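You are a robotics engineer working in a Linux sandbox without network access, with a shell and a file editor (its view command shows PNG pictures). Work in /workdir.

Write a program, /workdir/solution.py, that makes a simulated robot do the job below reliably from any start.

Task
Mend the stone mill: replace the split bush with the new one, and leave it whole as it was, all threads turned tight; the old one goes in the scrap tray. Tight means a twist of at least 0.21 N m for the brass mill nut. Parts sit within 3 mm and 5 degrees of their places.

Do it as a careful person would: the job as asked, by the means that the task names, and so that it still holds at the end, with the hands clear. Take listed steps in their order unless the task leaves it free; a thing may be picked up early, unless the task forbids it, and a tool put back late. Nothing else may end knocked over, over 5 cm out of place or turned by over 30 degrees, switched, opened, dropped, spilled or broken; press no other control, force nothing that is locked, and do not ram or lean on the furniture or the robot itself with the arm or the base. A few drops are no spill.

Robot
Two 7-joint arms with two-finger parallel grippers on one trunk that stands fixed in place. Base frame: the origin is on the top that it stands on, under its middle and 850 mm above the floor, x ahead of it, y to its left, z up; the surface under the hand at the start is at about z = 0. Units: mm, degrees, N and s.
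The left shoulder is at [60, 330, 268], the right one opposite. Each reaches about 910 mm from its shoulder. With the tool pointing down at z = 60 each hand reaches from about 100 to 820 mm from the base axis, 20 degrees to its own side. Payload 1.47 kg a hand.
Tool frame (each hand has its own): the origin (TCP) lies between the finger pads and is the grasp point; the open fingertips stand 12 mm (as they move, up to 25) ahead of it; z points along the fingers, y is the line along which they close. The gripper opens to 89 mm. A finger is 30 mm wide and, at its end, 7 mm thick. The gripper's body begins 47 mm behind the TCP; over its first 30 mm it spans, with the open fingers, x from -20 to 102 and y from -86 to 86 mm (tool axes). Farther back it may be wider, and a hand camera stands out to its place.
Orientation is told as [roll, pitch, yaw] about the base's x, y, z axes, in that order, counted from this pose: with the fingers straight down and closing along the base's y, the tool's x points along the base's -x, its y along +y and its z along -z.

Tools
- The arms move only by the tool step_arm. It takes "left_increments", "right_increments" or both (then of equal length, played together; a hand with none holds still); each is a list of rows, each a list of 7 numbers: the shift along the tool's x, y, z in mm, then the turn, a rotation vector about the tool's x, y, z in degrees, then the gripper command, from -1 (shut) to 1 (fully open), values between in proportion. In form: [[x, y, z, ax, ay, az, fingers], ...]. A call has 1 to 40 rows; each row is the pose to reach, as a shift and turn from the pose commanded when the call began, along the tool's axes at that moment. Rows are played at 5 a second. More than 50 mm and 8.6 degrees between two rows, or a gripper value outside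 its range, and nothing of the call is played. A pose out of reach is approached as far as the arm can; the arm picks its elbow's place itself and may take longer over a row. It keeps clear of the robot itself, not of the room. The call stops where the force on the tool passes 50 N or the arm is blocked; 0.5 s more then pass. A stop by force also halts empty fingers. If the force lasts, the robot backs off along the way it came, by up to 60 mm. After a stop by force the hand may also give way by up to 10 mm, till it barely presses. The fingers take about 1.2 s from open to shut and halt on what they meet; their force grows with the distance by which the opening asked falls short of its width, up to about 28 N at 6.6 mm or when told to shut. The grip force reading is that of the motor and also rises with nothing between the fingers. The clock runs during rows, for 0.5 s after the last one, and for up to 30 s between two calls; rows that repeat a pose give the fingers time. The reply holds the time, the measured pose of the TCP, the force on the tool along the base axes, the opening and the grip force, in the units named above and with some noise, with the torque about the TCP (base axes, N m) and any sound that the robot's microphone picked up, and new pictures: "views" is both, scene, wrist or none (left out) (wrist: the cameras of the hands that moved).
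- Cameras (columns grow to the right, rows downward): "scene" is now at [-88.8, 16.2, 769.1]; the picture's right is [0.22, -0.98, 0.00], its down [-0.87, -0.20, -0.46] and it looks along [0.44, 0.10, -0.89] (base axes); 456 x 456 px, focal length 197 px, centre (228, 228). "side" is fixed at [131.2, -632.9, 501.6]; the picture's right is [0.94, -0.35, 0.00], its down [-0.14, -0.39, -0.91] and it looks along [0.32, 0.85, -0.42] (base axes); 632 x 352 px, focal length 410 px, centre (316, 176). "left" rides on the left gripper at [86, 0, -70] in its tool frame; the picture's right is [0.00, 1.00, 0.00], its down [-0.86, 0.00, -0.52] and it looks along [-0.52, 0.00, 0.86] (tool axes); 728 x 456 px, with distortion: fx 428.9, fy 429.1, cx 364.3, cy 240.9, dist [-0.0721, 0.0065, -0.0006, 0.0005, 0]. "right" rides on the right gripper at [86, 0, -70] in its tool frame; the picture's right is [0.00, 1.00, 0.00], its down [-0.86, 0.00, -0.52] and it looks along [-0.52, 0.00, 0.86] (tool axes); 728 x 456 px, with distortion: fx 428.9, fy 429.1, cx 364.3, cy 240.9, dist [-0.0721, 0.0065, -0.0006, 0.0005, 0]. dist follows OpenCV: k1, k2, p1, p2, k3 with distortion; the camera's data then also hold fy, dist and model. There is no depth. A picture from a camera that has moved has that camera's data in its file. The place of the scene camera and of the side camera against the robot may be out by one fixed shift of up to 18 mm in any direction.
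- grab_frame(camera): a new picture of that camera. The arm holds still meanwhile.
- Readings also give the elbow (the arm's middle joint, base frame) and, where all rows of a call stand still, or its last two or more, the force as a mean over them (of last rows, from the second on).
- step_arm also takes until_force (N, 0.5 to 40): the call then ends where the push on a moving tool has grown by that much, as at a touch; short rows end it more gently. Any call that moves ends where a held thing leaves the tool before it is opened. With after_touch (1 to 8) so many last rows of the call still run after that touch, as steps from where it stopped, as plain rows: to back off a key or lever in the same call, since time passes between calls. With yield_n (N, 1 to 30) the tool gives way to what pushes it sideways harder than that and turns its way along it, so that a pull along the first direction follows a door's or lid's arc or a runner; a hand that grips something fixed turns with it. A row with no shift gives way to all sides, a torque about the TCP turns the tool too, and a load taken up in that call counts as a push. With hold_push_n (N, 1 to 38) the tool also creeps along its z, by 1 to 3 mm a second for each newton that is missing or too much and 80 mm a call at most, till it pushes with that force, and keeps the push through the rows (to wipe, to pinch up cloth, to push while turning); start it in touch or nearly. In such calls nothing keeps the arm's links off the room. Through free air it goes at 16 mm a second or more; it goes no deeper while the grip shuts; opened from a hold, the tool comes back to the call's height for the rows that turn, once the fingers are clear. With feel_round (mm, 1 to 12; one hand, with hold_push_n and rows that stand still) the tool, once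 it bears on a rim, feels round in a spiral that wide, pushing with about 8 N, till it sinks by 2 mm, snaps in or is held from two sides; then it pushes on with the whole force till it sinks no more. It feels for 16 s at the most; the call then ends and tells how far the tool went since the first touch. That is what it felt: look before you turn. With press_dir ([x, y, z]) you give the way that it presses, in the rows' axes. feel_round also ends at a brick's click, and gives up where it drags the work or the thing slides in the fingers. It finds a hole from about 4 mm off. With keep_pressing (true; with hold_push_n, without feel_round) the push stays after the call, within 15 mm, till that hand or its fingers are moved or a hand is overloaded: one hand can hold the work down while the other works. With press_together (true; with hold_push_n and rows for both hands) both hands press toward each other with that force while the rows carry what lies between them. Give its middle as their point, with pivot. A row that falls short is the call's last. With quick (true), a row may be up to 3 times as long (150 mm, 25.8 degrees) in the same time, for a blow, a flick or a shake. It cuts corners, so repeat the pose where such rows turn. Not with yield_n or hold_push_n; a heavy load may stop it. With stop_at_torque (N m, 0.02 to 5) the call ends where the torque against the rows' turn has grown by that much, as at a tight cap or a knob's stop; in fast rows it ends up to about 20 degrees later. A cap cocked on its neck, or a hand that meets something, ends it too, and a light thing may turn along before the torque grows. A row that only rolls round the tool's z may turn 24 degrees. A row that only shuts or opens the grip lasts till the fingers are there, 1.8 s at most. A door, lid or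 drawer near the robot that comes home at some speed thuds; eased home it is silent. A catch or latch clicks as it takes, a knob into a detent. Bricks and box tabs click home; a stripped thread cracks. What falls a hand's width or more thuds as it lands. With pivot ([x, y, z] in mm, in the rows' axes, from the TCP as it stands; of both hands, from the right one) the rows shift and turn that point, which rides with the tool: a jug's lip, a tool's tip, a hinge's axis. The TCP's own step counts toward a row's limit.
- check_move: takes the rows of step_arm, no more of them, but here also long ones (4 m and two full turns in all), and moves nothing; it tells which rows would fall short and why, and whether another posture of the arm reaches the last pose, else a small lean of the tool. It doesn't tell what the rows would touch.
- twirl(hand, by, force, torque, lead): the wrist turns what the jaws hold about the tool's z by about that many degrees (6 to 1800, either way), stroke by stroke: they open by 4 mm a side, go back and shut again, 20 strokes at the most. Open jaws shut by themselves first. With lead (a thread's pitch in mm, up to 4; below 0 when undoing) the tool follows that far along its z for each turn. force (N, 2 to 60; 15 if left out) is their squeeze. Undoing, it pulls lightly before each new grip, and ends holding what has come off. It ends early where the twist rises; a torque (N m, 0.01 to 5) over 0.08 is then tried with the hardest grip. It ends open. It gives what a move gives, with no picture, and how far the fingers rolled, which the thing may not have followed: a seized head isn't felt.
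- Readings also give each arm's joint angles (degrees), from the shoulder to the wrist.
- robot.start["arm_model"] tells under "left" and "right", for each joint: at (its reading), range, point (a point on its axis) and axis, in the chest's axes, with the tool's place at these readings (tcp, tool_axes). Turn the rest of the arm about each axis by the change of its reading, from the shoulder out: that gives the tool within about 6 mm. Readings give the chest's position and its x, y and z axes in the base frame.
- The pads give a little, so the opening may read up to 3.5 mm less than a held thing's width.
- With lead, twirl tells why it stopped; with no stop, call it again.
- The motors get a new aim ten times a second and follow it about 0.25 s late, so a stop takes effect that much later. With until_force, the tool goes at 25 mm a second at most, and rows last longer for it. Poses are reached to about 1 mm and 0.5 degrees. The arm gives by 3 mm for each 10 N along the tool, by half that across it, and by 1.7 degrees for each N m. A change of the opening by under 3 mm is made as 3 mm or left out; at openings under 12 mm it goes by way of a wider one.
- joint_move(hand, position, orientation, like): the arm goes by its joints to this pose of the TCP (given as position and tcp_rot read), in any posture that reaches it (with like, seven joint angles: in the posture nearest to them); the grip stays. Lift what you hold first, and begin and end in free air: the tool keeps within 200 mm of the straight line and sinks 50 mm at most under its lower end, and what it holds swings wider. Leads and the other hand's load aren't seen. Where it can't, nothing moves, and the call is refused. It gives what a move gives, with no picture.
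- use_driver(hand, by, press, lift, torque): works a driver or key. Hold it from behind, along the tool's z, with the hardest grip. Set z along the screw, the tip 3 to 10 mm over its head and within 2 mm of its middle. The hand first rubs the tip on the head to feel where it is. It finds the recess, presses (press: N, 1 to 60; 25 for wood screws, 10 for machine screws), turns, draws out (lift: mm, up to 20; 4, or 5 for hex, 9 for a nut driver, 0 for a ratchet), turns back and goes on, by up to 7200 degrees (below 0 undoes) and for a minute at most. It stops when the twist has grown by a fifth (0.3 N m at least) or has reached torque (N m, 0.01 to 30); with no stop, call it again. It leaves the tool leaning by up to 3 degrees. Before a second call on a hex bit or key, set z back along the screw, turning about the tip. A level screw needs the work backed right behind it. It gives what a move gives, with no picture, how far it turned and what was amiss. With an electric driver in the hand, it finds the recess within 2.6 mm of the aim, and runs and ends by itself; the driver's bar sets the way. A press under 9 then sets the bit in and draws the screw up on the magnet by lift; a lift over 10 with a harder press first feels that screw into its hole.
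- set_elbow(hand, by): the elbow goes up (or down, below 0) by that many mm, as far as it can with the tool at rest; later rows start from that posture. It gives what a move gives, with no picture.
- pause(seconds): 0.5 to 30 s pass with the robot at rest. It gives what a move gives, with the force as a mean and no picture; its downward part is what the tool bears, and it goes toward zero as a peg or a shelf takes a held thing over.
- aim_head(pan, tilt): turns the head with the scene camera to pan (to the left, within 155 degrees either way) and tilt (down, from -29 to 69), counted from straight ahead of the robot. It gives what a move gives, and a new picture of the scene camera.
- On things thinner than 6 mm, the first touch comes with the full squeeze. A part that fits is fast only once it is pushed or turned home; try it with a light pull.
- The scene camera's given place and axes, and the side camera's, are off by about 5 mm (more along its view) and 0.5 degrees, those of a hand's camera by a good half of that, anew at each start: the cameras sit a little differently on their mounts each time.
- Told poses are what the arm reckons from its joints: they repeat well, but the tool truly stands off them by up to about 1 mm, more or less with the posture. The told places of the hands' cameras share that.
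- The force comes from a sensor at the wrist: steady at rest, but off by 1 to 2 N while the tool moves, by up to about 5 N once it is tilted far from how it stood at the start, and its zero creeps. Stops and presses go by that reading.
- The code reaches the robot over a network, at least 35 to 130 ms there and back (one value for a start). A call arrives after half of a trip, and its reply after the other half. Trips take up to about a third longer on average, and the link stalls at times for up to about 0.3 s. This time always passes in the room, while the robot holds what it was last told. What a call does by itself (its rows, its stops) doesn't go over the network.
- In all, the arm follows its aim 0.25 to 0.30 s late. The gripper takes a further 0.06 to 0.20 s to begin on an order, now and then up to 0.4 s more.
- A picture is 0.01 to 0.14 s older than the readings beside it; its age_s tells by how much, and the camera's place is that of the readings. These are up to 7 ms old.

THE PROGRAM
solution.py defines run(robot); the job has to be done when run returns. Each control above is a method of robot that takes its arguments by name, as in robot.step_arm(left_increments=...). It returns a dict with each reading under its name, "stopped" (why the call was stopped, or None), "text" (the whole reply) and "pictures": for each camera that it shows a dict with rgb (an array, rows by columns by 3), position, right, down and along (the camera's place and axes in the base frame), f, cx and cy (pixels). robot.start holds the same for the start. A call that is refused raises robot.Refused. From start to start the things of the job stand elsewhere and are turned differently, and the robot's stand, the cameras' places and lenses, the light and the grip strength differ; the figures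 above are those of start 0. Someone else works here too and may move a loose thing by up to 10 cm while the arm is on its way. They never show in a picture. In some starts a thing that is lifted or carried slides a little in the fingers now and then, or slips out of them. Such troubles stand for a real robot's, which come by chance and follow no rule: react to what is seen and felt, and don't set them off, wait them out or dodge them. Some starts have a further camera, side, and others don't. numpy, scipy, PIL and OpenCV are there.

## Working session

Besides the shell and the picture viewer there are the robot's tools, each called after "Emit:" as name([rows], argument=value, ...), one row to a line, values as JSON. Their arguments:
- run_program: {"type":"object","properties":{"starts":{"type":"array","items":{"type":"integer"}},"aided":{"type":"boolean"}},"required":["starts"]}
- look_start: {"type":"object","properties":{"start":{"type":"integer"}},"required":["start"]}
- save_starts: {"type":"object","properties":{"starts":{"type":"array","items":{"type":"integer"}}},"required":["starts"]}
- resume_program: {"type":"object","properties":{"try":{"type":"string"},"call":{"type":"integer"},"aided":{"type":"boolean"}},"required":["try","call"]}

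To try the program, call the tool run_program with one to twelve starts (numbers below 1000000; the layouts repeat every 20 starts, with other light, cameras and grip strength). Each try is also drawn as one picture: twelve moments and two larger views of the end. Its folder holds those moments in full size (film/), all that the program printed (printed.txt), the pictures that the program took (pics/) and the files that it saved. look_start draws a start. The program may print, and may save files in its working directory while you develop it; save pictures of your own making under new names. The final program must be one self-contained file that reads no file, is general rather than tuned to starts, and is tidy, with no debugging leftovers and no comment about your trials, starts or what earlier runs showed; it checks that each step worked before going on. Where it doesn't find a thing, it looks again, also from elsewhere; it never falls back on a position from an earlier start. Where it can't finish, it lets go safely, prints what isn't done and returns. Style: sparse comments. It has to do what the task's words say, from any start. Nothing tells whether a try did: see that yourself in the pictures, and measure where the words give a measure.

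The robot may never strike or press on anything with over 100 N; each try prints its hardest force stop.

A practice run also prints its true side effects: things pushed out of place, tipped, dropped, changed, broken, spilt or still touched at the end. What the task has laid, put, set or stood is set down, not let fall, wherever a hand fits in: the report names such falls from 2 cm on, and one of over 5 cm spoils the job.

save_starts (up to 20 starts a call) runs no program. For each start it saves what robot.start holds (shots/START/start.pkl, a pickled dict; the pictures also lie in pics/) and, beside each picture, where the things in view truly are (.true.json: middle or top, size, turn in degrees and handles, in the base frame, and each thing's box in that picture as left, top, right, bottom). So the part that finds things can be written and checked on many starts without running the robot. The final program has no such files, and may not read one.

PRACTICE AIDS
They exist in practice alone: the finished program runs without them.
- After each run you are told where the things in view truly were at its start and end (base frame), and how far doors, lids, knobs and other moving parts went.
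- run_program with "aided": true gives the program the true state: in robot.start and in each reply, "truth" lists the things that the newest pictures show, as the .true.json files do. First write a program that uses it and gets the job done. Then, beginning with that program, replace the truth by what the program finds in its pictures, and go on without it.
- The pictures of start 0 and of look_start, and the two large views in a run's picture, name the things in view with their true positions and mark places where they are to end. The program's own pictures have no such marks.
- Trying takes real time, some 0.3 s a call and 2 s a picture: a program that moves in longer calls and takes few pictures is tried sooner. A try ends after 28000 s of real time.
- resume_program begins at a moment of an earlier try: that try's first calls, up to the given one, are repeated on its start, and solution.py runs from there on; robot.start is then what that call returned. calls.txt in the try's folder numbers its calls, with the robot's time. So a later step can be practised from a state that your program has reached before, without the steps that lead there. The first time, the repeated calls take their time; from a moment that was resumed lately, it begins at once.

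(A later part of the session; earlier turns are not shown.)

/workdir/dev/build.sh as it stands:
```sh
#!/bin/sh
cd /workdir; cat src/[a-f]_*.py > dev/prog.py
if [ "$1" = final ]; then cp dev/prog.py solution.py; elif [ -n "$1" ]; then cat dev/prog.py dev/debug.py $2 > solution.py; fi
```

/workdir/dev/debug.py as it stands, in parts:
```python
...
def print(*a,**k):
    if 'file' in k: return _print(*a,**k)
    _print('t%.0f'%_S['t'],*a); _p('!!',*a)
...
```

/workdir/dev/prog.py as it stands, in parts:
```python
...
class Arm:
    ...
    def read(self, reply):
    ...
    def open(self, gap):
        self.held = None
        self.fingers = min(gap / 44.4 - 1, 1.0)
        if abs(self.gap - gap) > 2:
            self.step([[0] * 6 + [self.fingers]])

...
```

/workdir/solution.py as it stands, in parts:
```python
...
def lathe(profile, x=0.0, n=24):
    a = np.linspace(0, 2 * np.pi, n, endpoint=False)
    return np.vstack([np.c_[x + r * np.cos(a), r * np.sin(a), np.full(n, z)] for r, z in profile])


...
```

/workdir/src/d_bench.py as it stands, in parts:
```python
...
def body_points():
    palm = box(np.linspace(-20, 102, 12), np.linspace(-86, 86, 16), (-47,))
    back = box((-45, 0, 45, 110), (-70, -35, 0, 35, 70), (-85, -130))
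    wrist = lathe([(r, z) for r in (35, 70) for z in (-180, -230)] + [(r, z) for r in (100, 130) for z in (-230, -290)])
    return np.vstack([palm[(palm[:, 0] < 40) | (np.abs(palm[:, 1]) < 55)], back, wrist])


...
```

```bash
cd /workdir; sed -n 80,320p src/a_vision.py; python3 - <<'E'
import ast,re
s=open('/workdir/dev/prog.py').read(); t=ast.parse(s)
names=set()
for n in ast.walk(t):
    if isinstance(n,(ast.FunctionDef,ast.ClassDef)): names.add(n.name)
    if isinstance(n,ast.Name) and isinstance(n.ctx,ast.Store): names.add(n.id)
    if isinstance(n,ast.Attribute) and isinstance(n.ctx,ast.Store): names.add(n.attr)
    if isinstance(n,ast.alias): names.add(n.asname or n.name)
print([n for n in names if len(re.findall(r'\b%s\b'%re.escape(n),s))<2], max(map(len,s.split('\n'))))
E
```

```text
    @property
    def axis(self):
        return self.R[:, 2]

    @property
    def tilt(self):
        return np.degrees(np.arccos(np.clip(self.R[2, 2], -1, 1)))


def lathe(profile, x=0.0, n=24):
    a = np.linspace(0, 2 * np.pi, n, endpoint=False)
    return np.vstack([np.c_[x + r * np.cos(a), r * np.sin(a), np.full(n, z)] for r, z in profile])


def box(xs, ys, zs):
    return np.array([[x, y, z] for x in xs for y in ys for z in zs], float)


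# Each shape is a list of convex pieces, with its origin in the middle of the part's foot.
BUSH = [lathe([(16.8, 0), (16.8, 2.8)]), lathe([(10.9, 2.8), (10.9, 53.2), (9.2, 56)])]
SHAPE = {
    'nut': [lathe([(15, 4), (15.5, 4.7), (15.5, 15), (12.4, 17.2), (8, 19.3), (2, 20.7)]),
            lathe([(8.5, 0), (8.5, 4)])],
    'new bush': BUSH,
    'old bush': BUSH,
    'crank': [box((50, 86), (-11, 11), (14, 26)), lathe([(8.5, 26), (8.5, 65), (6.5, 67)], HANDLE)],
    'bore': [lathe([(12, 52)], n=36)],
    'stone': [lathe([(50, 0), (50, 34)], n=48), lathe([(24, 34), (24, 52)])],
    'tray': [np.vstack([box((-50, 50), (-52, 52), (25,)), box((-42, 42), (-60, 60), (25,)),
                        box((-47, 47), (-57, 57), (0, 25))])],
}
# Arcs that the hand's camera sees on a held part: place along the part's x, radius, height, side.
BUSH_ARCS = [(0, 16.8, 0, 1), (0, 9.2, 56, -1), (0, 4.7, 56, 1), (0, 4.7, 56, -1)]
ARCS = {'nut': [(0, 15, 4, 1), (0, 15.5, 15, -1)], 'new bush': BUSH_ARCS, 'old bush': BUSH_ARCS,
        'stone': [(0, 12, 53, 1), (0, 12, 53, -1), (0, 24, 53, -1), (HANDLE, 8.5, 66, -1)]}
MIDDLE = {'nut': 10, 'new bush': 28, 'old bush': 28, 'stone': 40, 'tray': 20}


def tip_reach(gap):
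    """How far the fingertips stand ahead of the TCP at this opening."""
    return np.sqrt(55 ** 2 - (gap / 2 - 9) ** 2) - 30


def finger_pieces(gap):
    tip, y = tip_reach(gap), gap / 2
    return [box(xs, (side * y, side * (y + thick)), zs) for side in (-1, 1) for xs, thick, zs in (
        ((-15, 15), 8, (tip, -40)), ((-16, 16), 16, (tip - 18, -40)), ((-18, 20), 40, (tip - 42, -50)))]


def balanced(rgb):
    """The picture with the colour cast of its grey things taken out at each level of brightness."""
    img = cv2.GaussianBlur(rgb.astype(np.float32), (0, 0), 0.8)
    sample = img[::3, ::3].reshape(-1, 3)
    spread = (sample.max(1) - sample.min(1)) / (sample.max(1) + 40)
    bluish = sample[:, 2] > 1.12 * sample[:, 0] + 6
    grey = sample[(spread < 0.36) & ~bluish]
    levels, casts = [0.0], [np.zeros(2)]
    for low, high in ((6, 20), (20, 45), (45, 80), (80, 130), (130, 190), (190, 240)):
        some = grey[(grey[:, 1] >= low) & (grey[:, 1] < high)]
        if len(some) > 150:
            levels.append(np.median(some[:, 1]))
            casts.append(np.median(some[:, [0, 2]] - some[:, [1]], axis=0))
    for channel, cast in zip((0, 2), np.array(casts).T):
        img[..., channel] -= np.interp(img[..., 1], levels, cast)
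    return np.clip(img, 0, 255)


class View:
    """A picture with its camera, corrected by fix (shift and turn in the camera's axes)."""

    def __init__(self, picture, fix=np.zeros(6), tool=None, gap=None):
        self.told = Pose(picture['position'], np.array([picture[k] for k in ('right', 'down', 'along')]).T)
        self.correct(fix)
        self.f = picture['f']
        self.K = np.array([[self.f, 0, picture['cx']], [0, picture.get('fy', self.f), picture['cy']], [0, 0, 1]])
        self.dist = np.array(picture.get('dist', np.zeros(5)), float)
        self.img = balanced(np.asarray(picture['rgb']))
        self.hue = cv2.cvtColor(self.img / 255, cv2.COLOR_RGB2HSV)[..., 0]
        self.value = self.img.max(2)
        self.sat = (self.value - self.img.min(2)) / (self.value + 25)
        self.tool = tool
        self.hidden, self.known = np.zeros(self.value.shape, bool), {}
        if tool is not None:
            self.hide(finger_pieces(gap), tool, 2 if np.any(fix) else 10)

    def correct(self, fix):
        self.camera = self.told * Pose(fix[:3], spun(fix[3:]))

    def flat(self, points):
        q = (np.atleast_2d(points) - self.camera.p) @ self.camera.R
        return q[:, :2] / np.maximum(q[:, 2:], 5.0)

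    def pixels(self, points):
        q = np.clip(self.flat(points), -1.6, 1.6)
        return cv2.projectPoints(np.c_[q, np.ones(len(q))], np.zeros(3), np.zeros(3), self.K, self.dist)[0][:, 0]

    def undistort(self, pixels):
        return cv2.undistortPoints(np.array(pixels, float).reshape(-1, 1, 2), self.K, self.dist)[:, 0]

    def rays(self, pixels):
        flat = self.undistort(pixels)
        return np.c_[flat, np.ones(len(flat))] @ self.camera.R.T

    def on_plane(self, pixels, z):
        rays = self.rays(pixels)
        return self.camera.p + rays * (z - self.camera.p[2]) / np.minimum(rays[:, 2:], -0.05)

    def sample(self, image, points):
        """The image's values at these points, 0 beyond its frame."""
        at = self.pixels(points.reshape(-1, 3)).astype(np.float32).reshape(*points.shape[:2], 2)
        return cv2.remap(image.astype(np.float32), at, None, cv2.INTER_LINEAR)

    def draw(self, pieces, pose):
        mask = np.zeros(self.value.shape, np.uint8)
        for piece in pieces:
            hull = cv2.convexHull(np.round(self.pixels(pose(piece)) * 8).astype(np.int32))
            cv2.fillConvexPoly(mask, hull, 1, shift=3)
        return mask > 0

    def hide(self, pieces, pose, margin):
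        self.hidden, self.known = self.hidden | grown(self.draw(pieces, pose), margin), {}

    def screened(self, height, point):
        """A copy with all hidden that, going by the height function, stands between the camera and the point."""
        rows, columns = self.hidden.shape
        pixels = box(range(0, columns, 3), range(0, rows, 3), [0])[:, :2].astype(int)
        rays, sight = self.rays(pixels), point - self.camera.p
        rays /= np.linalg.norm(rays, axis=1, keepdims=True)
        near = np.linalg.norm(np.cross(rays, sight), axis=1) < 55
        points = self.camera.p + rays[near, None] * (np.linalg.norm(sight) - np.arange(5, 125, 3))[:, None]
        tops = height(points.reshape(-1, 3)).reshape(points.shape[:2])
        blocked = (tops > np.maximum(points[..., 2], point[2] - 5)).any(1)
        view, mask = copy(self), np.zeros_like(self.hidden)
        mask[tuple(pixels[near][blocked].T[::-1])] = True
        view.hidden, view.known = self.hidden | grown(mask, 2), {}
        return view

    def tinted(self, low, high, sat):
        return ((self.hue - low) % 360 <= high - low) & (self.sat > sat)

    @property
    def blue(self):
        return self.tinted(190, 245, 0.13)

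    def masks(self, name):
        """Masks in one of which the named thing stands out."""
        if name == 'nut':
            return [self.tinted(28, 85, 0.42), self.tinted(38, 85, 0.35), self.tinted(30, 150, 0.24)]
        if name == 'new bush':
            return [self.tinted(22, 60, sat) for sat in (0.42, 0.28)]
        if name == 'crank':
            return [self.tinted(5, 31, sat) for sat in (0.2, 0.35)]
        if name == 'tray':
            return [self.tinted(-20, 12, 0.25)]
        dark = [(self.value < level) & ~self.tinted(190, 245, 0.2) for level in (16, 26, 40, 58, 80)]
        if name == 'bore':
            return dark
        smooth = cv2.GaussianBlur(self.img, (0, 0), 1.5)
        warmth = (smooth[..., 0] - smooth[..., 1]) / (smooth.max(2) + 15)   # tells the split bush from shadows
        return dark + [mask & (warmth > least) for mask in dark[2:] for least in (0.01, 0.025, 0.05)]

    def blobs(self, name, least=30):
        if name not in self.known:
            self.known[name] = list(self.outlines(name))
        return [blob for blob in self.known[name] if blob.area >= least]

    def outlines(self, name):
        for mask in self.masks(name):
            mask = cv2.morphologyEx((mask & ~self.hidden).astype(np.uint8), cv2.MORPH_CLOSE, np.ones((3, 3)))
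            if self.tool is not None:
                mask = cv2.morphologyEx(mask, cv2.MORPH_OPEN, np.ones((3, 3)))
            for contour in cv2.findContours(mask, cv2.RETR_EXTERNAL, cv2.CHAIN_APPROX_NONE)[0]:
                if cv2.contourArea(contour) >= 6:
                    if name in ('nut', 'bore'):   # glints and light patches notch these
                        yield Blob(self, cv2.convexHull(contour))
                    if name != 'bore':
                        yield Blob(self, contour)

    def distance(self, pieces, pose, edge):
        """Signed distance in pixels of the edge points from the silhouette of the pieces."""
        each = []
        for piece in pieces:
            corners = self.flat(pose(piece))
            hull = corners[cv2.convexHull(corners.astype(np.float32), returnPoints=False)[:, 0]]
            side = np.roll(hull, -1, 0) - hull
            normal = np.c_[side[:, 1], -side[:, 0]] / np.maximum(np.hypot(*side.T), 1e-12)[:, None]
            each.append((edge @ normal.T - (normal * hull).sum(1)).max(1))
        return np.min(each, 0) * self.f + 0.8

    def rim_centre(self, guess, reach):
        """The mill's axis from the inner edge of the bed's rim, dark within and light without; or None."""
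        half = int(RIM_RADIUS + reach + 4)
        x, y = np.meshgrid(*[np.arange(-half, half + 1.0)] * 2)
        plane = np.dstack([guess[0] + x, guess[1] + y, np.full(x.shape, BED_RIM)])
        grey = cv2.GaussianBlur(np.log(self.sample(self.img.mean(2), plane) + 10), (0, 0), 0.8)
        seen = ~grown(self.sample(~self.hidden, plane) < 0.99, 3)
        r = np.hypot(x, y) + 1e-9
        ring = np.exp(-(r - RIM_RADIUS) ** 2 / 0.8)
        core = (slice(reach, -reach),) * 2
        score = sum(cv2.filter2D(np.clip(slope, -0.3, 0.3) * seen, -1, (ring * d / r / ring.sum())[core])
                    for slope, d in zip(np.gradient(grey), (y, x)))
        score = score[half - reach:half + reach + 1, half - reach:half + reach + 1]
        i, j = np.unravel_index(score.argmax(), score.shape)
        if score[i, j] < 0.05 or not (0 < i < 2 * reach and 0 < j < 2 * reach):
            return None
        peak = [(c - a) / (4 * b - 2 * a - 2 * c) for a, b, c in (score[i, j - 1:j + 2], score[i - 1:i + 2, j])]
        return guess[:2] + [j - reach, i - reach] + peak


def grown(mask, by):
    kernel = cv2.getStructuringElement(cv2.MORPH_ELLIPSE, (2 * by + 1, 2 * by + 1))
    return cv2.dilate(mask.astype(np.uint8), kernel) > 0


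class Blob:
    def __init__(self, view, outline):
        self.view, self.outline = view, outline
        moments = cv2.moments(outline)
        self.area = moments['m00']
        self.centre = np.array([moments['m10'], moments['m01']]) / self.area

    @property
    def mask(self):
        return cv2.drawContours(np.zeros(self.view.value.shape, np.uint8), [self.outline], 0, 1, -1)

    @cached_property
    def edge(self):
        """Points of the outline that border neither on the picture's frame nor on what is hidden."""
        pixels = cv2.findContours(self.mask, cv2.RETR_EXTERNAL, cv2.CHAIN_APPROX_NONE)[0][0][:, 0]
        bad = grown(self.view.hidden, 3)
        bad[:3] = bad[-3:] = bad[:, :3] = bad[:, -3:] = True
        pixels = pixels[~bad[pixels[:, 1], pixels[:, 0]]]
        return self.view.undistort(pixels[::len(pixels) // 150 + 1]) if len(pixels) else np.zeros((0, 2))

    def overlap(self, model):
        own, model = (self.mask > 0) & ~self.view.hidden, model & ~self.view.hidden
        return (own & model).sum() / max((own | model).sum(), 1)
['__mul__', '__call__', 'run'] 120
```

```bash
cd /workdir; python3 - <<'E'
def sub(f,a,b):
    s=open(f).read(); assert s.count(a)==1,(f,a,s.count(a)); open(f,'w').write(s.replace(a,b))
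sub('src/d_bench.py','''    wrist = lathe([(r, z) for r in (35, 70) for z in (-180, -230)] + [(r, z) for r in (100, 130) for z in (-230, -290)])
''','''    wrist = lathe([*product((35, 70), (-180, -230)), *product((100, 130), (-230, -290))])   # it swings all round
''')
E
dev/build.sh final; python3 -c "
import solution as s; print(s.body_points().shape)"; mkdir -p dev/src_015; cp src/* dev/src_015/; rm -rf __pycache__
```

```text
(388, 3)
```

Emit:
run_program(starts=[144,145,146,147,148,149,150,151,152,153,154,155])

```text
start 144: the program ran to its end; ended at 534 s after 319 calls; force stops 0; side effects: none; picture: runs/015_start144/film.png
truly, at the start (base frame, mm): stone mill bed middle [246.0, -30.0, 68.0], turned -89.0 degrees; new bush middle [160.0, 255.0, 36.0], turned -89.0 degrees; top millstone middle [246.0, 6.0, 93.0], turned -89.0 degrees; brass mill nut middle [246.0, -13.0, 126.0], turned -89.0 degrees; mill scrap top [252.0, -256.0, 12.0], turned -89.0 degrees; market dial scale pan middle [593.0, 268.0, 203.0], slid to 0.0 (shut 0.0, open 16.0); stone mill leaflet middle [554.0, -47.0, 133.0], turned -92.0 degrees; market dial scale middle [589.0, 268.0, 85.0], turned -91.0 degrees; scrap tray middle [252.0, -256.0, 21.0], turned -89.0 degrees; mill board middle [246.0, -13.0, 4.0], turned -89.0 degrees; impulse bag sealer press arm middle [550.0, -414.0, 132.0], turned to -24.0 degrees (shut -24.0, open 0.0); label printer print button middle [510.0, 445.0, 78.0], slid to -0.0 (shut 0.0, open 2.0)
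truly, at the end (base frame, mm): stone mill bed middle [244.0, -30.0, 68.0], turned -89.0 degrees; new bush middle [243.0, -13.0, 88.0], turned -112.0 degrees; top millstone middle [243.0, 6.0, 93.0], turned -89.0 degrees; brass mill nut middle [244.0, -13.0, 126.0], turned 100.0 degrees; split bush middle [252.0, -254.0, 40.0], turned -143.0 degrees; mill scrap top [252.0, -255.0, 12.0], turned -89.0 degrees; cookie can lid middle [270.0, 650.0, 102.0], turned 90.0 degrees; can seamer lifting lever middle [478.0, 670.0, 124.0], turned to 0.0 degrees (shut 0.0, open 50.0); can seamer middle [505.0, 770.0, 150.0], turned -90.0 degrees; cashew cookie middle [270.0, 650.0, 43.0], turned 90.0 degrees; full cookie can middle [270.0, 650.0, 50.0], turned 90.0 degrees; empty cookie can middle [270.0, 540.0, 50.0], turned 90.0 degrees; impulse bag sealer press arm middle [550.0, -414.0, 132.0], turned to -24.0 degrees (shut -24.0, open 0.0); cashew cookie middle [270.0, 650.0, 8.0], turned 90.0 degrees; can seamer turntable middle [470.0, 770.0, 58.0], turned to -0.0 degrees (shut 0.0, open 360.0); label printer roll cover middle [583.0, 470.0, 104.0], turned to -0.0 degrees (shut 0.0, open 100.0)
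truly, parts that move: market dial scale pan slides from 0 (shut) to 16 (open) mm: 0 at the start, 0 to 0 on the way, 0 at the end; impulse bag sealer press arm turns from -24 (shut) to 0 (open) degrees: -24 at the start, -24 to -24 on the way, -24 at the end; label printer print button slides from 0 (shut) to 2 (open) mm: -0 at the start, -0 to -0 on the way, -0 at the end; can seamer start button slides from 0 (shut) to 2 (open) mm: -0 at the start, -0 to -0 on the way, -0 at the end; can seamer chuck turns from 0 (shut) to 360 (open) degrees: -0 at the start, -0 to -0 on the way, -0 at the end; can seamer lifting lever turns from 0 (shut) to 50 (open) degrees: 0 at the start, 0 to 0 on the way, 0 at the end; can seamer turntable turns from 0 (shut) to 360 (open) degrees: -0 at the start, -0 to -0 on the way, -0 at the end; label printer roll cover turns from 0 (shut) to 100 (open) degrees: -0 at the start, -0 to -0 on the way, -0 at the end
The mill is mended, with a twist of 0.31 N m on the nut.

start 145: the program ran to its end; ended at 537 s after 320 calls; force stops 0; side effects: none; picture: runs/015_start145/film.png
truly, at the start (base frame, mm): stone mill bed middle [276.0, -4.0, 68.0], turned -91.0 degrees; new bush middle [201.0, 284.0, 36.0], turned -91.0 degrees; top millstone middle [276.0, 31.0, 93.0], turned -91.0 degrees; brass mill nut middle [276.0, 13.0, 126.0], turned -91.0 degrees; mill scrap top [272.0, -230.0, 12.0], turned -91.0 degrees; market dial scale pan middle [559.0, 287.0, 203.0], slid to 0.0 (shut 0.0, open 16.0); stone mill leaflet middle [548.0, -50.0, 133.0], turned -89.0 degrees; scrap tray middle [272.0, -230.0, 21.0], turned -91.0 degrees; mill board middle [276.0, 13.0, 4.0], turned -91.0 degrees; market dial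 scale middle [556.0, 286.0, 85.0], turned -79.0 degrees; impulse bag sealer press arm middle [550.0, -414.0, 132.0], turned to -24.0 degrees (shut -24.0, open 0.0)
truly, at the end (base frame, mm): stone mill bed middle [275.0, -3.0, 68.0], turned -91.0 degrees; new bush middle [275.0, 15.0, 88.0], turned -111.0 degrees; top millstone middle [276.0, 34.0, 93.0], turned -91.0 degrees; brass mill nut middle [276.0, 14.0, 126.0], turned 154.0 degrees; split bush middle [272.0, -228.0, 40.0], turned -128.0 degrees; mill scrap top [272.0, -229.0, 12.0], turned -91.0 degrees; can seamer chuck middle [470.0, 770.0, 190.0], turned to -0.0 degrees (shut 0.0, open 360.0); cookie can lid middle [270.0, 650.0, 102.0], turned 90.0 degrees; can seamer lifting lever middle [478.0, 670.0, 124.0], turned to 0.0 degrees (shut 0.0, open 50.0); can seamer middle [505.0, 770.0, 150.0], turned -90.0 degrees; cashew cookie middle [270.0, 650.0, 43.0], turned 90.0 degrees; full cookie can middle [270.0, 650.0, 50.0], turned 90.0 degrees; empty cookie can middle [270.0, 540.0, 50.0], turned 90.0 degrees; impulse bag sealer press arm middle [550.0, -414.0, 132.0], turned to -24.0 degrees (shut -24.0, open 0.0); wafer rolls bag middle [320.0, -489.0, 13.0]; label printer roll cover middle [583.0, 470.0, 104.0], turned to -0.0 degrees (shut 0.0, open 100.0)
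truly, parts that move: market dial scale pan slides from 0 (shut) to 16 (open) mm: 0 at the start, 0 to 0 on the way, 0 at the end; impulse bag sealer press arm turns from -24 (shut) to 0 (open) degrees: -24 at the start, -24 to -24 on the way, -24 at the end; can seamer chuck turns from 0 (shut) to 360 (open) degrees: -0 at the start, -0 to -0 on the way, -0 at the end; can seamer lifting lever turns from 0 (shut) to 50 (open) degrees: 0 at the start, 0 to 0 on the way, 0 at the end; label printer print button slides from 0 (shut) to 2 (open) mm: -0 at the start, -0 to -0 on the way, -0 at the end; label printer roll cover turns from 0 (shut) to 100 (open) degrees: -0 at the start, -0 to -0 on the way, -0 at the end; can seamer turntable turns from 0 (shut) to 360 (open) degrees: -0 at the start, -0 to -0 on the way, -0 at the end
The mill is mended, with a twist of 0.27 N m on the nut.

start 146: the program ran to its end; ended at 554 s after 319 calls; force stops 0; side effects: none; picture: runs/015_start146/film.png
truly, at the start (base frame, mm): stone mill bed middle [286.0, 82.0, 68.0], turned -93.0 degrees; new bush middle [222.0, 373.0, 36.0], turned -93.0 degrees; top millstone middle [288.0, 117.0, 93.0], turned -93.0 degrees; brass mill nut middle [287.0, 99.0, 126.0], turned -93.0 degrees; split bush middle [287.0, 99.0, 88.0], turned -93.0 degrees; mill scrap top [273.0, -144.0, 12.0], turned -93.0 degrees; market dial scale pan middle [599.0, 332.0, 203.0], slid to 0.0 (shut 0.0, open 16.0); stone mill leaflet middle [541.0, 8.0, 133.0], turned -91.0 degrees; market dial scale middle [596.0, 332.0, 85.0], turned -95.0 degrees; label printer print button middle [510.0, 495.0, 78.0], slid to -0.0 (shut 0.0, open 2.0); cookie can lid middle [265.0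, 485.0, 2.0], turned 90.0 degrees; label printer roll cover middle [583.0, 520.0, 104.0], turned to -0.0 degrees (shut 0.0, open 100.0); mill board middle [287.0, 99.0, 4.0], turned -93.0 degrees; scrap tray middle [273.0, -144.0, 21.0], turned -93.0 degrees; impulse bag sealer press arm middle [550.0, -364.0, 132.0], turned to -24.0 degrees (shut -24.0, open 0.0); empty cookie can middle [270.0, 590.0, 50.0], turned 90.0 degrees
truly, at the end (base frame, mm): stone mill bed middle [287.0, 81.0, 68.0], turned -93.0 degrees; new bush middle [288.0, 99.0, 88.0], turned -157.0 degrees; top millstone middle [290.0, 118.0, 93.0], turned -93.0 degrees; brass mill nut middle [288.0, 98.0, 126.0], turned 171.0 degrees; split bush middle [276.0, -144.0, 40.0], turned -113.0 degrees; mill scrap top [274.0, -144.0, 12.0], turned -93.0 degrees; can seamer lifting lever middle [478.0, 720.0, 124.0], turned to 0.0 degrees (shut 0.0, open 50.0); can seamer middle [505.0, 820.0, 150.0], turned -90.0 degrees; empty cookie can middle [270.0, 590.0, 50.0], turned 90.0 degrees; full cookie can middle [270.0, 700.0, 50.0], turned 90.0 degrees; impulse bag sealer film dial middle [499.0, -545.0, 56.0], turned to 0.0 degrees (shut 0.0, open 90.0); label printer roll cover middle [583.0, 520.0, 104.0], turned to -0.0 degrees (shut 0.0, open 100.0); impulse bag sealer press arm middle [550.0, -364.0, 132.0], turned to -24.0 degrees (shut -24.0, open 0.0); market dial scale pan middle [599.0, 332.0, 203.0], slid to 0.0 (shut 0.0, open 16.0); wafer rolls bag middle [319.0, -439.0, 13.0]; cookie can lid middle [265.0, 485.0, 2.0], turned 90.0 degrees
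truly, parts that move: market dial scale pan slides from 0 (shut) to 16 (open) mm: 0 at the start, 0 to 0 on the way, 0 at the end; label printer print button slides from 0 (shut) to 2 (open) mm: -0 at the start, -0 to -0 on the way, -0 at the end; label printer roll cover turns from 0 (shut) to 100 (open) degrees: -0 at the start, -0 to -0 on the way, -0 at the end; impulse bag sealer press arm turns from -24 (shut) to 0 (open) degrees: -24 at the start, -24 to -24 on the way, -24 at the end; can seamer chuck turns from 0 (shut) to 360 (open) degrees: -0 at the start, -0 to -0 on the way, -0 at the end; can seamer lifting lever turns from 0 (shut) to 50 (open) degrees: 0 at the start, 0 to 0 on the way, 0 at the end; impulse bag sealer film dial turns from 0 (shut) to 90 (open) degrees: 0 at the start, 0 to 0 on the way, 0 at the end
The mill is mended, with a twist of 0.30 N m on the nut.

start 147: the program ran to its end; ended at 586 s after 337 calls; force stops 0; side effects: none; picture: runs/015_start147/film.png
truly, at the start (base frame, mm): stone mill bed middle [285.0, -30.0, 68.0], turned -92.0 degrees; new bush middle [214.0, 260.0, 36.0], turned -92.0 degrees; top millstone middle [286.0, 6.0, 93.0], turned -92.0 degrees; brass mill nut middle [285.0, -13.0, 126.0], turned -92.0 degrees; mill scrap top [277.0, -256.0, 12.0], turned -92.0 degrees; market dial scale pan middle [561.0, 274.0, 203.0], slid to 0.0 (shut 0.0, open 16.0); market dial scale middle [558.0, 274.0, 85.0], turned -91.0 degrees; stone mill leaflet middle [564.0, -50.0, 133.0], turned -93.0 degrees; mill board middle [285.0, -13.0, 4.0], turned -92.0 degrees; scrap tray middle [277.0, -256.0, 21.0], turned -92.0 degrees; impulse bag sealer press arm middle [550.0, -414.0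, 132.0], turned to -24.0 degrees (shut -24.0, open 0.0); label printer print button middle [510.0, 445.0, 78.0], slid to -0.0 (shut 0.0, open 2.0)
truly, at the end (base frame, mm): stone mill bed middle [283.0, -30.0, 68.0], turned -92.0 degrees; new bush middle [283.0, -12.0, 88.0], turned -127.0 degrees; top millstone middle [284.0, 7.0, 93.0], turned -92.0 degrees; brass mill nut middle [284.0, -13.0, 126.0], turned 148.0 degrees; split bush middle [277.0, -254.0, 40.0], turned -143.0 degrees; mill scrap top [277.0, -255.0, 12.0], turned -92.0 degrees; can seamer chuck middle [470.0, 770.0, 190.0], turned to -0.0 degrees (shut 0.0, open 360.0); cookie can lid middle [270.0, 650.0, 102.0], turned 90.0 degrees; can seamer lifting lever middle [478.0, 670.0, 124.0], turned to 0.0 degrees (shut 0.0, open 50.0); can seamer middle [505.0, 770.0, 150.0], turned -90.0 degrees; cashew cookie middle [270.0, 650.0, 43.0], turned 90.0 degrees; full cookie can middle [270.0, 650.0, 50.0], turned 90.0 degrees; empty cookie can middle [270.0, 540.0, 50.0], turned 90.0 degrees; impulse bag sealer film dial middle [499.0, -595.0, 56.0], turned to 0.0 degrees (shut 0.0, open 90.0); impulse bag sealer press arm middle [550.0, -414.0, 132.0], turned to -24.0 degrees (shut -24.0, open 0.0); wafer rolls bag middle [319.0, -489.0, 13.0]
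truly, parts that move: market dial scale pan slides from 0 (shut) to 16 (open) mm: 0 at the start, 0 to 0 on the way, 0 at the end; impulse bag sealer press arm turns from -24 (shut) to 0 (open) degrees: -24 at the start, -24 to -24 on the way, -24 at the end; label printer print button slides from 0 (shut) to 2 (open) mm: -0 at the start, -0 to -0 on the way, -0 at the end; can seamer chuck turns from 0 (shut) to 360 (open) degrees: -0 at the start, -0 to -0 on the way, -0 at the end; can seamer lifting lever turns from 0 (shut) to 50 (open) degrees: 0 at the start, 0 to 0 on the way, 0 at the end; can seamer turntable turns from 0 (shut) to 360 (open) degrees: -0 at the start, -0 to -0 on the way, -0 at the end; label printer roll cover turns from 0 (shut) to 100 (open) degrees: -0 at the start, -0 to -0 on the way, -0 at the end; impulse bag sealer film dial turns from 0 (shut) to 90 (open) degrees: 0 at the start, 0 to 0 on the way, 0 at the end
The mill is mended, with a twist of 0.28 N m on the nut.

start 148: the program ran to its end; ended at 502 s after 305 calls; force stops 0; side effects: none; picture: runs/015_start148/film.png
truly, at the start (base frame, mm): stone mill bed middle [262.0, -54.0, 68.0], turned -88.0 degrees; new bush middle [172.0, 230.0, 36.0], turned -88.0 degrees; top millstone middle [261.0, -19.0, 93.0], turned -88.0 degrees; brass mill nut middle [261.0, -37.0, 126.0], turned -88.0 degrees; mill scrap top [270.0, -280.0, 12.0], turned -88.0 degrees; market dial scale pan middle [607.0, 248.0, 203.0], slid to 0.0 (shut 0.0, open 16.0); stone mill leaflet middle [524.0, -94.0, 133.0], turned -96.0 degrees; scrap tray middle [270.0, -280.0, 21.0], turned -88.0 degrees; market dial scale middle [603.0, 248.0, 85.0], turned -93.0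 degrees; mill board middle [262.0, -37.0, 4.0], turned -88.0 degrees; impulse bag sealer press arm middle [550.0, -464.0, 132.0], turned to -24.0 degrees (shut -24.0, open 0.0); label printer print button middle [510.0, 395.0, 78.0], slid to -0.0 (shut 0.0, open 2.0)
truly, at the end (base frame, mm): stone mill bed middle [261.0, -54.0, 68.0], turned -88.0 degrees; new bush middle [261.0, -37.0, 88.0], turned -114.0 degrees; top millstone middle [259.0, -18.0, 93.0], turned -88.0 degrees; brass mill nut middle [261.0, -37.0, 126.0], turned 79.0 degrees; split bush middle [270.0, -279.0, 40.0], turned -141.0 degrees; mill scrap top [270.0, -280.0, 12.0], turned -88.0 degrees; cookie can lid middle [270.0, 600.0, 102.0], turned 90.0 degrees; can seamer lifting lever middle [478.0, 620.0, 124.0], turned to 0.0 degrees (shut 0.0, open 50.0); can seamer middle [505.0, 720.0, 150.0], turned -90.0 degrees; impulse bag sealer press arm middle [550.0, -464.0, 132.0], turned to -24.0 degrees (shut -24.0, open 0.0); full cookie can middle [270.0, 600.0, 50.0], turned 90.0 degrees; impulse bag sealer film dial middle [499.0, -645.0, 56.0], turned to 0.0 degrees (shut 0.0, open 90.0); empty cookie can middle [270.0, 490.0, 50.0], turned 90.0 degrees; can seamer turntable middle [470.0, 720.0, 58.0], turned to -0.0 degrees (shut 0.0, open 360.0); cashew cookie middle [270.0, 600.0, 16.0], turned 90.0 degrees; wafer rolls bag middle [319.0, -539.0, 13.0]
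truly, parts that move: market dial scale pan slides from 0 (shut) to 16 (open) mm: 0 at the start, 0 to 0 on the way, 0 at the end; impulse bag sealer press arm turns from -24 (shut) to 0 (open) degrees: -24 at the start, -24 to -24 on the way, -24 at the end; label printer print button slides from 0 (shut) to 2 (open) mm: -0 at the start, -0 to -0 on the way, -0 at the end; can seamer chuck turns from 0 (shut) to 360 (open) degrees: -0 at the start, -0 to -0 on the way, -0 at the end; can seamer lifting lever turns from 0 (shut) to 50 (open) degrees: 0 at the start, 0 to 0 on the way, 0 at the end; can seamer turntable turns from 0 (shut) to 360 (open) degrees: -0 at the start, -0 to -0 on the way, -0 at the end; impulse bag sealer film dial turns from 0 (shut) to 90 (open) degrees: 0 at the start, 0 to 0 on the way, 0 at the end; label printer roll cover turns from 0 (shut) to 100 (open) degrees: -0 at the start, -0 to -0 on the way, -0 at the end
The mill is mended, with a twist of 0.27 N m on the nut.

start 149: the program ran to its end; ended at 528 s after 310 calls; force stops 0; side effects: none; picture: runs/015_start149/film.png
truly, at the start (base frame, mm): stone mill bed middle [318.0, 81.0, 68.0], turned -91.0 degrees; new bush middle [241.0, 369.0, 36.0], turned -91.0 degrees; top millstone middle [318.0, 117.0, 93.0], turned -91.0 degrees; brass mill nut middle [318.0, 98.0, 126.0], turned -91.0 degrees; split bush middle [318.0, 98.0, 88.0], turned -91.0 degrees; mill scrap top [315.0, -145.0, 12.0], turned -91.0 degrees; market dial scale pan middle [584.0, 341.0, 203.0], slid to 0.0 (shut 0.0, open 16.0); market dial scale middle [580.0, 340.0, 85.0], turned -79.0 degrees; stone mill leaflet middle [587.0, 1.0, 133.0], turned -89.0 degrees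; label printer print button middle [510.0, 495.0, 78.0], slid to -0.0 (shut 0.0, open 2.0); mill board middle [318.0, 98.0, 4.0], turned -91.0 degrees; scrap tray middle [315.0, -145.0, 21.0], turned -91.0 degrees; label printer roll cover middle [583.0, 520.0, 104.0], turned to -0.0 degrees (shut 0.0, open 100.0); cookie can lid middle [265.0, 485.0, 2.0], turned 90.0 degrees; label printer middle [533.0, 520.0, 51.0], turned -90.0 degrees
truly, at the end (base frame, mm): stone mill bed middle [318.0, 82.0, 68.0], turned -91.0 degrees; new bush middle [318.0, 99.0, 88.0], turned -159.0 degrees; top millstone middle [318.0, 118.0, 93.0], turned -90.0 degrees; brass mill nut middle [318.0, 99.0, 126.0], turned 132.0 degrees; split bush middle [315.0, -143.0, 40.0], turned -130.0 degrees; mill scrap top [315.0, -145.0, 12.0], turned -91.0 degrees; cookie can lid middle [270.0, 700.0, 102.0], turned 90.0 degrees; can seamer chuck middle [470.0, 820.0, 190.0], turned to -0.0 degrees (shut 0.0, open 360.0); can seamer lifting lever middle [478.0, 720.0, 124.0], turned to 0.0 degrees (shut 0.0, open 50.0); can seamer middle [505.0, 820.0, 150.0], turned -90.0 degrees; empty cookie can middle [270.0, 590.0, 50.0], turned 90.0 degrees; full cookie can middle [270.0, 700.0, 50.0], turned 90.0 degrees; impulse bag sealer film dial middle [499.0, -545.0, 56.0], turned to 0.0 degrees (shut 0.0, open 90.0); label printer roll cover middle [583.0, 520.0, 104.0], turned to -0.0 degrees (shut 0.0, open 100.0); market dial scale pan middle [584.0, 341.0, 203.0], slid to 0.0 (shut 0.0, open 16.0); impulse bag sealer press arm middle [550.0, -364.0, 132.0], turned to -24.0 degrees (shut -24.0, open 0.0)
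truly, parts that move: market dial scale pan slides from 0 (shut) to 16 (open) mm: 0 at the start, 0 to 0 on the way, 0 at the end; label printer print button slides from 0 (shut) to 2 (open) mm: -0 at the start, -0 to -0 on the way, -0 at the end; label printer roll cover turns from 0 (shut) to 100 (open) degrees: -0 at the start, -0 to -0 on the way, -0 at the end; can seamer chuck turns from 0 (shut) to 360 (open) degrees: -0 at the start, -0 to -0 on the way, -0 at the end; can seamer lifting lever turns from 0 (shut) to 50 (open) degrees: 0 at the start, 0 to 0 on the way, 0 at the end; impulse bag sealer press arm turns from -24 (shut) to 0 (open) degrees: -24 at the start, -24 to -24 on the way, -24 at the end; impulse bag sealer film dial turns from 0 (shut) to 90 (open) degrees: 0 at the start, 0 to 0 on the way, 0 at the end
The mill is mended, with a twist of 0.27 N m on the nut.

start 150: the program ran to its end; ended at 516 s after 335 calls; force stops 0; side effects: none; picture: runs/015_start150/film.png
truly, at the start (base frame, mm): stone mill bed middle [260.0, -10.0, 68.0], turned -88.0 degrees; new bush middle [172.0, 274.0, 36.0], turned -88.0 degrees; top millstone middle [259.0, 25.0, 93.0], turned -88.0 degrees; brass mill nut middle [260.0, 7.0, 126.0], turned -88.0 degrees; mill scrap top [267.0, -236.0, 12.0], turned -88.0 degrees; market dial scale pan middle [514.0, 234.0, 203.0], slid to 0.0 (shut 0.0, open 16.0); stone mill leaflet middle [511.0, -84.0, 133.0], turned -91.0 degrees; market dial scale middle [510.0, 234.0, 85.0], turned -92.0 degrees; label printer print button middle [460.0, 395.0, 78.0], slid to -0.0 (shut 0.0, open 2.0); scrap tray middle [267.0, -236.0, 21.0], turned -88.0 degrees; mill board middle [260.0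, 7.0, 4.0], turned -88.0 degrees; label printer roll cover middle [533.0, 420.0, 104.0], turned to -0.0 degrees (shut 0.0, open 100.0); impulse bag sealer press arm middle [500.0, -464.0, 132.0], turned to -24.0 degrees (shut -24.0, open 0.0); cookie can lid middle [215.0, 385.0, 2.0], turned 90.0 degrees; label printer middle [482.0, 420.0, 51.0], turned -90.0 degrees
truly, at the end (base frame, mm): stone mill bed middle [262.0, -11.0, 68.0], turned -88.0 degrees; new bush middle [261.0, 5.0, 88.0], turned -128.0 degrees; top millstone middle [261.0, 24.0, 93.0], turned -88.0 degrees; brass mill nut middle [261.0, 6.0, 126.0], turned 146.0 degrees; split bush middle [270.0, -235.0, 40.0], turned -128.0 degrees; mill scrap top [268.0, -236.0, 12.0], turned -88.0 degrees; can seamer lifting lever middle [428.0, 620.0, 124.0], turned to 0.0 degrees (shut 0.0, open 50.0); can seamer middle [455.0, 720.0, 150.0], turned -90.0 degrees; cookie can lid middle [220.0, 600.0, 102.0], turned 90.0 degrees; impulse bag sealer press arm middle [500.0, -464.0, 132.0], turned to -24.0 degrees (shut -24.0, open 0.0); impulse bag sealer film dial middle [449.0, -645.0, 56.0], turned to 0.0 degrees (shut 0.0, open 90.0); can seamer turntable middle [420.0, 720.0, 58.0], turned to 0.0 degrees (shut 0.0, open 360.0); label printer roll cover middle [533.0, 420.0, 104.0], turned to -0.0 degrees (shut 0.0, open 100.0); empty cookie can middle [220.0, 490.0, 50.0], turned 90.0 degrees; wafer rolls bag middle [270.0, -539.0, 13.0]; impulse bag sealer middle [450.0, -500.0, 43.0], turned -90.0 degrees
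truly, parts that move: market dial scale pan slides from 0 (shut) to 16 (open) mm: 0 at the start, 0 to 0 on the way, 0 at the end; label printer print button slides from 0 (shut) to 2 (open) mm: -0 at the start, -0 to -0 on the way, -0 at the end; label printer roll cover turns from 0 (shut) to 100 (open) degrees: -0 at the start, -0 to -0 on the way, -0 at the end; impulse bag sealer press arm turns from -24 (shut) to 0 (open) degrees: -24 at the start, -24 to -24 on the way, -24 at the end; can seamer chuck turns from 0 (shut) to 360 (open) degrees: 0 at the start, 0 to 0 on the way, 0 at the end; can seamer lifting lever turns from 0 (shut) to 50 (open) degrees: 0 at the start, 0 to 0 on the way, 0 at the end; can seamer turntable turns from 0 (shut) to 360 (open) degrees: 0 at the start, 0 to 0 on the way, 0 at the end; impulse bag sealer film dial turns from 0 (shut) to 90 (open) degrees: 0 at the start, 0 to 0 on the way, 0 at the end
The mill is mended, with a twist of 0.29 N m on the nut.

start 151: the program ran to its end; ended at 506 s after 313 calls; force stops 0; side effects: none; picture: runs/015_start151/film.png
truly, at the start (base frame, mm): stone mill bed middle [254.0, -30.0, 68.0], turned -88.0 degrees; new bush middle [166.0, 255.0, 36.0], turned -88.0 degrees; top millstone middle [253.0, 6.0, 93.0], turned -88.0 degrees; brass mill nut middle [253.0, -13.0, 126.0], turned -88.0 degrees; mill scrap top [261.0, -255.0, 12.0], turned -88.0 degrees; market dial scale pan middle [634.0, 288.0, 203.0], slid to -0.0 (shut 0.0, open 16.0); stone mill leaflet middle [576.0, -45.0, 133.0], turned -86.0 degrees; mill board middle [253.0, -13.0, 4.0], turned -88.0 degrees; scrap tray middle [261.0, -255.0, 21.0], turned -88.0 degrees; market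 dial scale middle [631.0, 287.0, 85.0], turned -85.0 degrees; impulse bag sealer press arm middle [550.0, -414.0, 132.0], turned to -24.0 degrees (shut -24.0, open 0.0); label printer print button middle [510.0, 445.0, 78.0], slid to -0.0 (shut 0.0, open 2.0)
truly, at the end (base frame, mm): stone mill bed middle [255.0, -31.0, 68.0], turned -88.0 degrees; new bush middle [255.0, -13.0, 88.0], turned -110.0 degrees; top millstone middle [254.0, 6.0, 93.0], turned -88.0 degrees; brass mill nut middle [255.0, -14.0, 126.0], turned 115.0 degrees; split bush middle [261.0, -256.0, 40.0], turned -144.0 degrees; mill scrap top [261.0, -256.0, 12.0], turned -88.0 degrees; can seamer chuck middle [470.0, 770.0, 190.0], turned to -0.0 degrees (shut 0.0, open 360.0); cookie can lid middle [270.0, 650.0, 102.0], turned 90.0 degrees; can seamer lifting lever middle [478.0, 670.0, 124.0], turned to 0.0 degrees (shut 0.0, open 50.0); can seamer middle [505.0, 770.0, 150.0], turned -90.0 degrees; cashew cookie middle [270.0, 650.0, 43.0], turned 90.0 degrees; full cookie can middle [270.0, 650.0, 50.0], turned 90.0 degrees; empty cookie can middle [270.0, 540.0, 50.0], turned 90.0 degrees; impulse bag sealer film dial middle [499.0, -595.0, 56.0], turned to 0.0 degrees (shut 0.0, open 90.0); impulse bag sealer press arm middle [550.0, -414.0, 132.0], turned to -24.0 degrees (shut -24.0, open 0.0); wafer rolls bag middle [319.0, -489.0, 13.0]
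truly, parts that move: market dial scale pan slides from 0 (shut) to 16 (open) mm: -0 at the start, -0 to -0 on the way, -0 at the end; impulse bag sealer press arm turns from -24 (shut) to 0 (open) degrees: -24 at the start, -24 to -24 on the way, -24 at the end; label printer print button slides from 0 (shut) to 2 (open) mm: -0 at the start, -0 to -0 on the way, -0 at the end; can seamer chuck turns from 0 (shut) to 360 (open) degrees: -0 at the start, -0 to -0 on the way, -0 at the end; can seamer lifting lever turns from 0 (shut) to 50 (open) degrees: 0 at the start, 0 to 0 on the way, 0 at the end; can seamer turntable turns from 0 (shut) to 360 (open) degrees: -0 at the start, -0 to -0 on the way, -0 at the end; label printer roll cover turns from 0 (shut) to 100 (open) degrees: -0 at the start, -0 to -0 on the way, -0 at the end; impulse bag sealer film dial turns from 0 (shut) to 90 (open) degrees: 0 at the start, 0 to 0 on the way, 0 at the end
The mill is mended, with a twist of 0.32 N m on the nut.

start 152: the program ran to its end; ended at 494 s after 300 calls; force stops 0; side effects: none; picture: runs/015_start152/film.png
truly, at the start (base frame, mm): stone mill bed middle [261.0, -168.0, 68.0], turned -92.0 degrees; new bush middle [192.0, 122.0, 36.0], turned -92.0 degrees; top millstone middle [263.0, -132.0, 93.0], turned -92.0 degrees; brass mill nut middle [262.0, -151.0, 126.0], turned -92.0 degrees; mill scrap top [253.0, -394.0, 12.0], turned -92.0 degrees; impulse bag sealer press arm middle [550.0, -514.0, 132.0], turned to -24.0 degrees (shut -24.0, open 0.0); market dial scale pan middle [553.0, 170.0, 203.0], slid to 0.0 (shut 0.0, open 16.0); wafer rolls bag middle [320.0, -589.0, 13.0]; stone mill leaflet middle [567.0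, -147.0, 133.0], turned -90.0 degrees; impulse bag sealer film dial middle [499.0, -695.0, 56.0], turned to 0.0 degrees (shut 0.0, open 90.0); mill board middle [262.0, -151.0, 4.0], turned -92.0 degrees; impulse bag sealer middle [500.0, -550.0, 43.0], turned -90.0 degrees; scrap tray middle [253.0, -394.0, 21.0], turned -92.0 degrees
truly, at the end (base frame, mm): stone mill bed middle [261.0, -168.0, 68.0], turned -92.0 degrees; new bush middle [261.0, -151.0, 88.0], turned -82.0 degrees; top millstone middle [262.0, -131.0, 93.0], turned -92.0 degrees; brass mill nut middle [262.0, -151.0, 126.0], turned 160.0 degrees; split bush middle [253.0, -395.0, 40.0], turned -152.0 degrees; mill scrap top [253.0, -394.0, 12.0], turned -92.0 degrees; can seamer chuck middle [470.0, 670.0, 190.0], turned to 0.0 degrees (shut 0.0, open 360.0); cookie can lid middle [270.0, 550.0, 102.0], turned 90.0 degrees; can seamer middle [505.0, 670.0, 150.0], turned -90.0 degrees; can seamer lifting lever middle [478.0, 570.0, 124.0], turned to 0.0 degrees (shut 0.0, open 50.0); impulse bag sealer press arm middle [550.0, -514.0, 132.0], turned to -24.0 degrees (shut -24.0, open 0.0); full cookie can middle [270.0, 550.0, 50.0], turned 90.0 degrees; can seamer turntable middle [470.0, 670.0, 58.0], turned to 0.0 degrees (shut 0.0, open 360.0); wafer rolls bag middle [320.0, -589.0, 13.0]; impulse bag sealer film dial middle [499.0, -695.0, 56.0], turned to 0.0 degrees (shut 0.0, open 90.0); cashew cookie middle [270.0, 550.0, 16.0], turned 90.0 degrees
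truly, parts that move: impulse bag sealer press arm turns from -24 (shut) to 0 (open) degrees: -24 at the start, -24 to -24 on the way, -24 at the end; market dial scale pan slides from 0 (shut) to 16 (open) mm: 0 at the start, 0 to 0 on the way, 0 at the end; impulse bag sealer film dial turns from 0 (shut) to 90 (open) degrees: 0 at the start, 0 to 0 on the way, 0 at the end; can seamer lifting lever turns from 0 (shut) to 50 (open) degrees: 0 at the start, 0 to 0 on the way, 0 at the end; can seamer turntable turns from 0 (shut) to 360 (open) degrees: 0 at the start, 0 to 0 on the way, 0 at the end; can seamer chuck turns from 0 (shut) to 360 (open) degrees: 0 at the start, 0 to 0 on the way, 0 at the end; label printer print button slides from 0 (shut) to 2 (open) mm: -0 at the start, -0 to -0 on the way, -0 at the end; label printer roll cover turns from 0 (shut) to 100 (open) degrees: -0 at the start, -0 to -0 on the way, -0 at the end
The mill is mended, with a twist of 0.28 N m on the nut.

start 153: the program ran to its end; ended at 544 s after 311 calls; force stops 0; side effects: none; picture: runs/015_start153/film.png
truly, at the start (base frame, mm): stone mill bed middle [350.0, -18.0, 68.0], turned -91.0 degrees; new bush middle [274.0, 270.0, 36.0], turned -91.0 degrees; top millstone middle [350.0, 17.0, 93.0], turned -91.0 degrees; brass mill nut middle [350.0, -1.0, 126.0], turned -91.0 degrees; split bush middle [350.0, -1.0, 88.0], turned -91.0 degrees; mill scrap top [346.0, -244.0, 12.0], turned -91.0 degrees; market dial scale pan middle [584.0, 230.0, 203.0], slid to 0.0 (shut 0.0, open 16.0); stone mill leaflet middle [580.0, -95.0, 133.0], turned -90.0 degrees; scrap tray middle [346.0, -244.0, 21.0], turned -91.0 degrees; mill board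 middle [350.0, -1.0, 4.0], turned -91.0 degrees; market dial scale middle [580.0, 230.0, 85.0], turned -84.0 degrees; label printer print button middle [510.0, 395.0, 78.0], slid to -0.0 (shut 0.0, open 2.0); label printer roll cover middle [583.0, 420.0, 104.0], turned to -0.0 degrees (shut 0.0, open 100.0); cookie can lid middle [265.0, 385.0, 2.0], turned 90.0 degrees; impulse bag sealer press arm middle [550.0, -464.0, 132.0], turned to -24.0 degrees (shut -24.0, open 0.0)
truly, at the end (base frame, mm): stone mill bed middle [350.0, -18.0, 68.0], turned -91.0 degrees; new bush middle [350.0, -1.0, 88.0], turned -113.0 degrees; top millstone middle [351.0, 18.0, 93.0], turned -91.0 degrees; brass mill nut middle [350.0, -1.0, 126.0], turned 154.0 degrees; split bush middle [347.0, -244.0, 40.0], turned -124.0 degrees; mill scrap top [346.0, -244.0, 12.0], turned -91.0 degrees; can seamer start button middle [417.0, 760.0, 240.0], slid to -0.0 (shut 0.0, open 2.0); can seamer chuck middle [470.0, 720.0, 190.0], turned to -0.0 degrees (shut 0.0, open 360.0); cookie can lid middle [270.0, 600.0, 102.0], turned 90.0 degrees; can seamer lifting lever middle [478.0, 620.0, 124.0], turned to 0.0 degrees (shut 0.0, open 50.0); can seamer middle [505.0, 720.0, 150.0], turned -90.0 degrees; cashew cookie middle [270.0, 600.0, 43.0], turned 90.0 degrees; impulse bag sealer press arm middle [550.0, -464.0, 132.0], turned to -24.0 degrees (shut -24.0, open 0.0); full cookie can middle [270.0, 600.0, 50.0], turned 90.0 degrees; impulse bag sealer film dial middle [499.0, -645.0, 56.0], turned to 0.0 degrees (shut 0.0, open 90.0); empty cookie can middle [270.0, 490.0, 50.0], turned 90.0 degrees
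truly, parts that move: market dial scale pan slides from 0 (shut) to 16 (open) mm: 0 at the start, 0 to 0 on the way, 0 at the end; label printer print button slides from 0 (shut) to 2 (open) mm: -0 at the start, -0 to -0 on the way, -0 at the end; label printer roll cover turns from 0 (shut) to 100 (open) degrees: -0 at the start, -0 to -0 on the way, -0 at the end; impulse bag sealer press arm turns from -24 (shut) to 0 (open) degrees: -24 at the start, -24 to -24 on the way, -24 at the end; can seamer chuck turns from 0 (shut) to 360 (open) degrees: -0 at the start, -0 to -0 on the way, -0 at the end; can seamer lifting lever turns from 0 (shut) to 50 (open) degrees: 0 at the start, 0 to 0 on the way, 0 at the end; can seamer turntable turns from 0 (shut) to 360 (open) degrees: -0 at the start, -0 to -0 on the way, -0 at the end; can seamer start button slides from 0 (shut) to 2 (open) mm: -0 at the start, -0 to -0 on the way, -0 at the end
The mill is mended, with a twist of 0.33 N m on the nut.

start 154: the program ran to its end; ended at 509 s after 304 calls; force stops 0; side effects: none; picture: runs/015_start154/film.png
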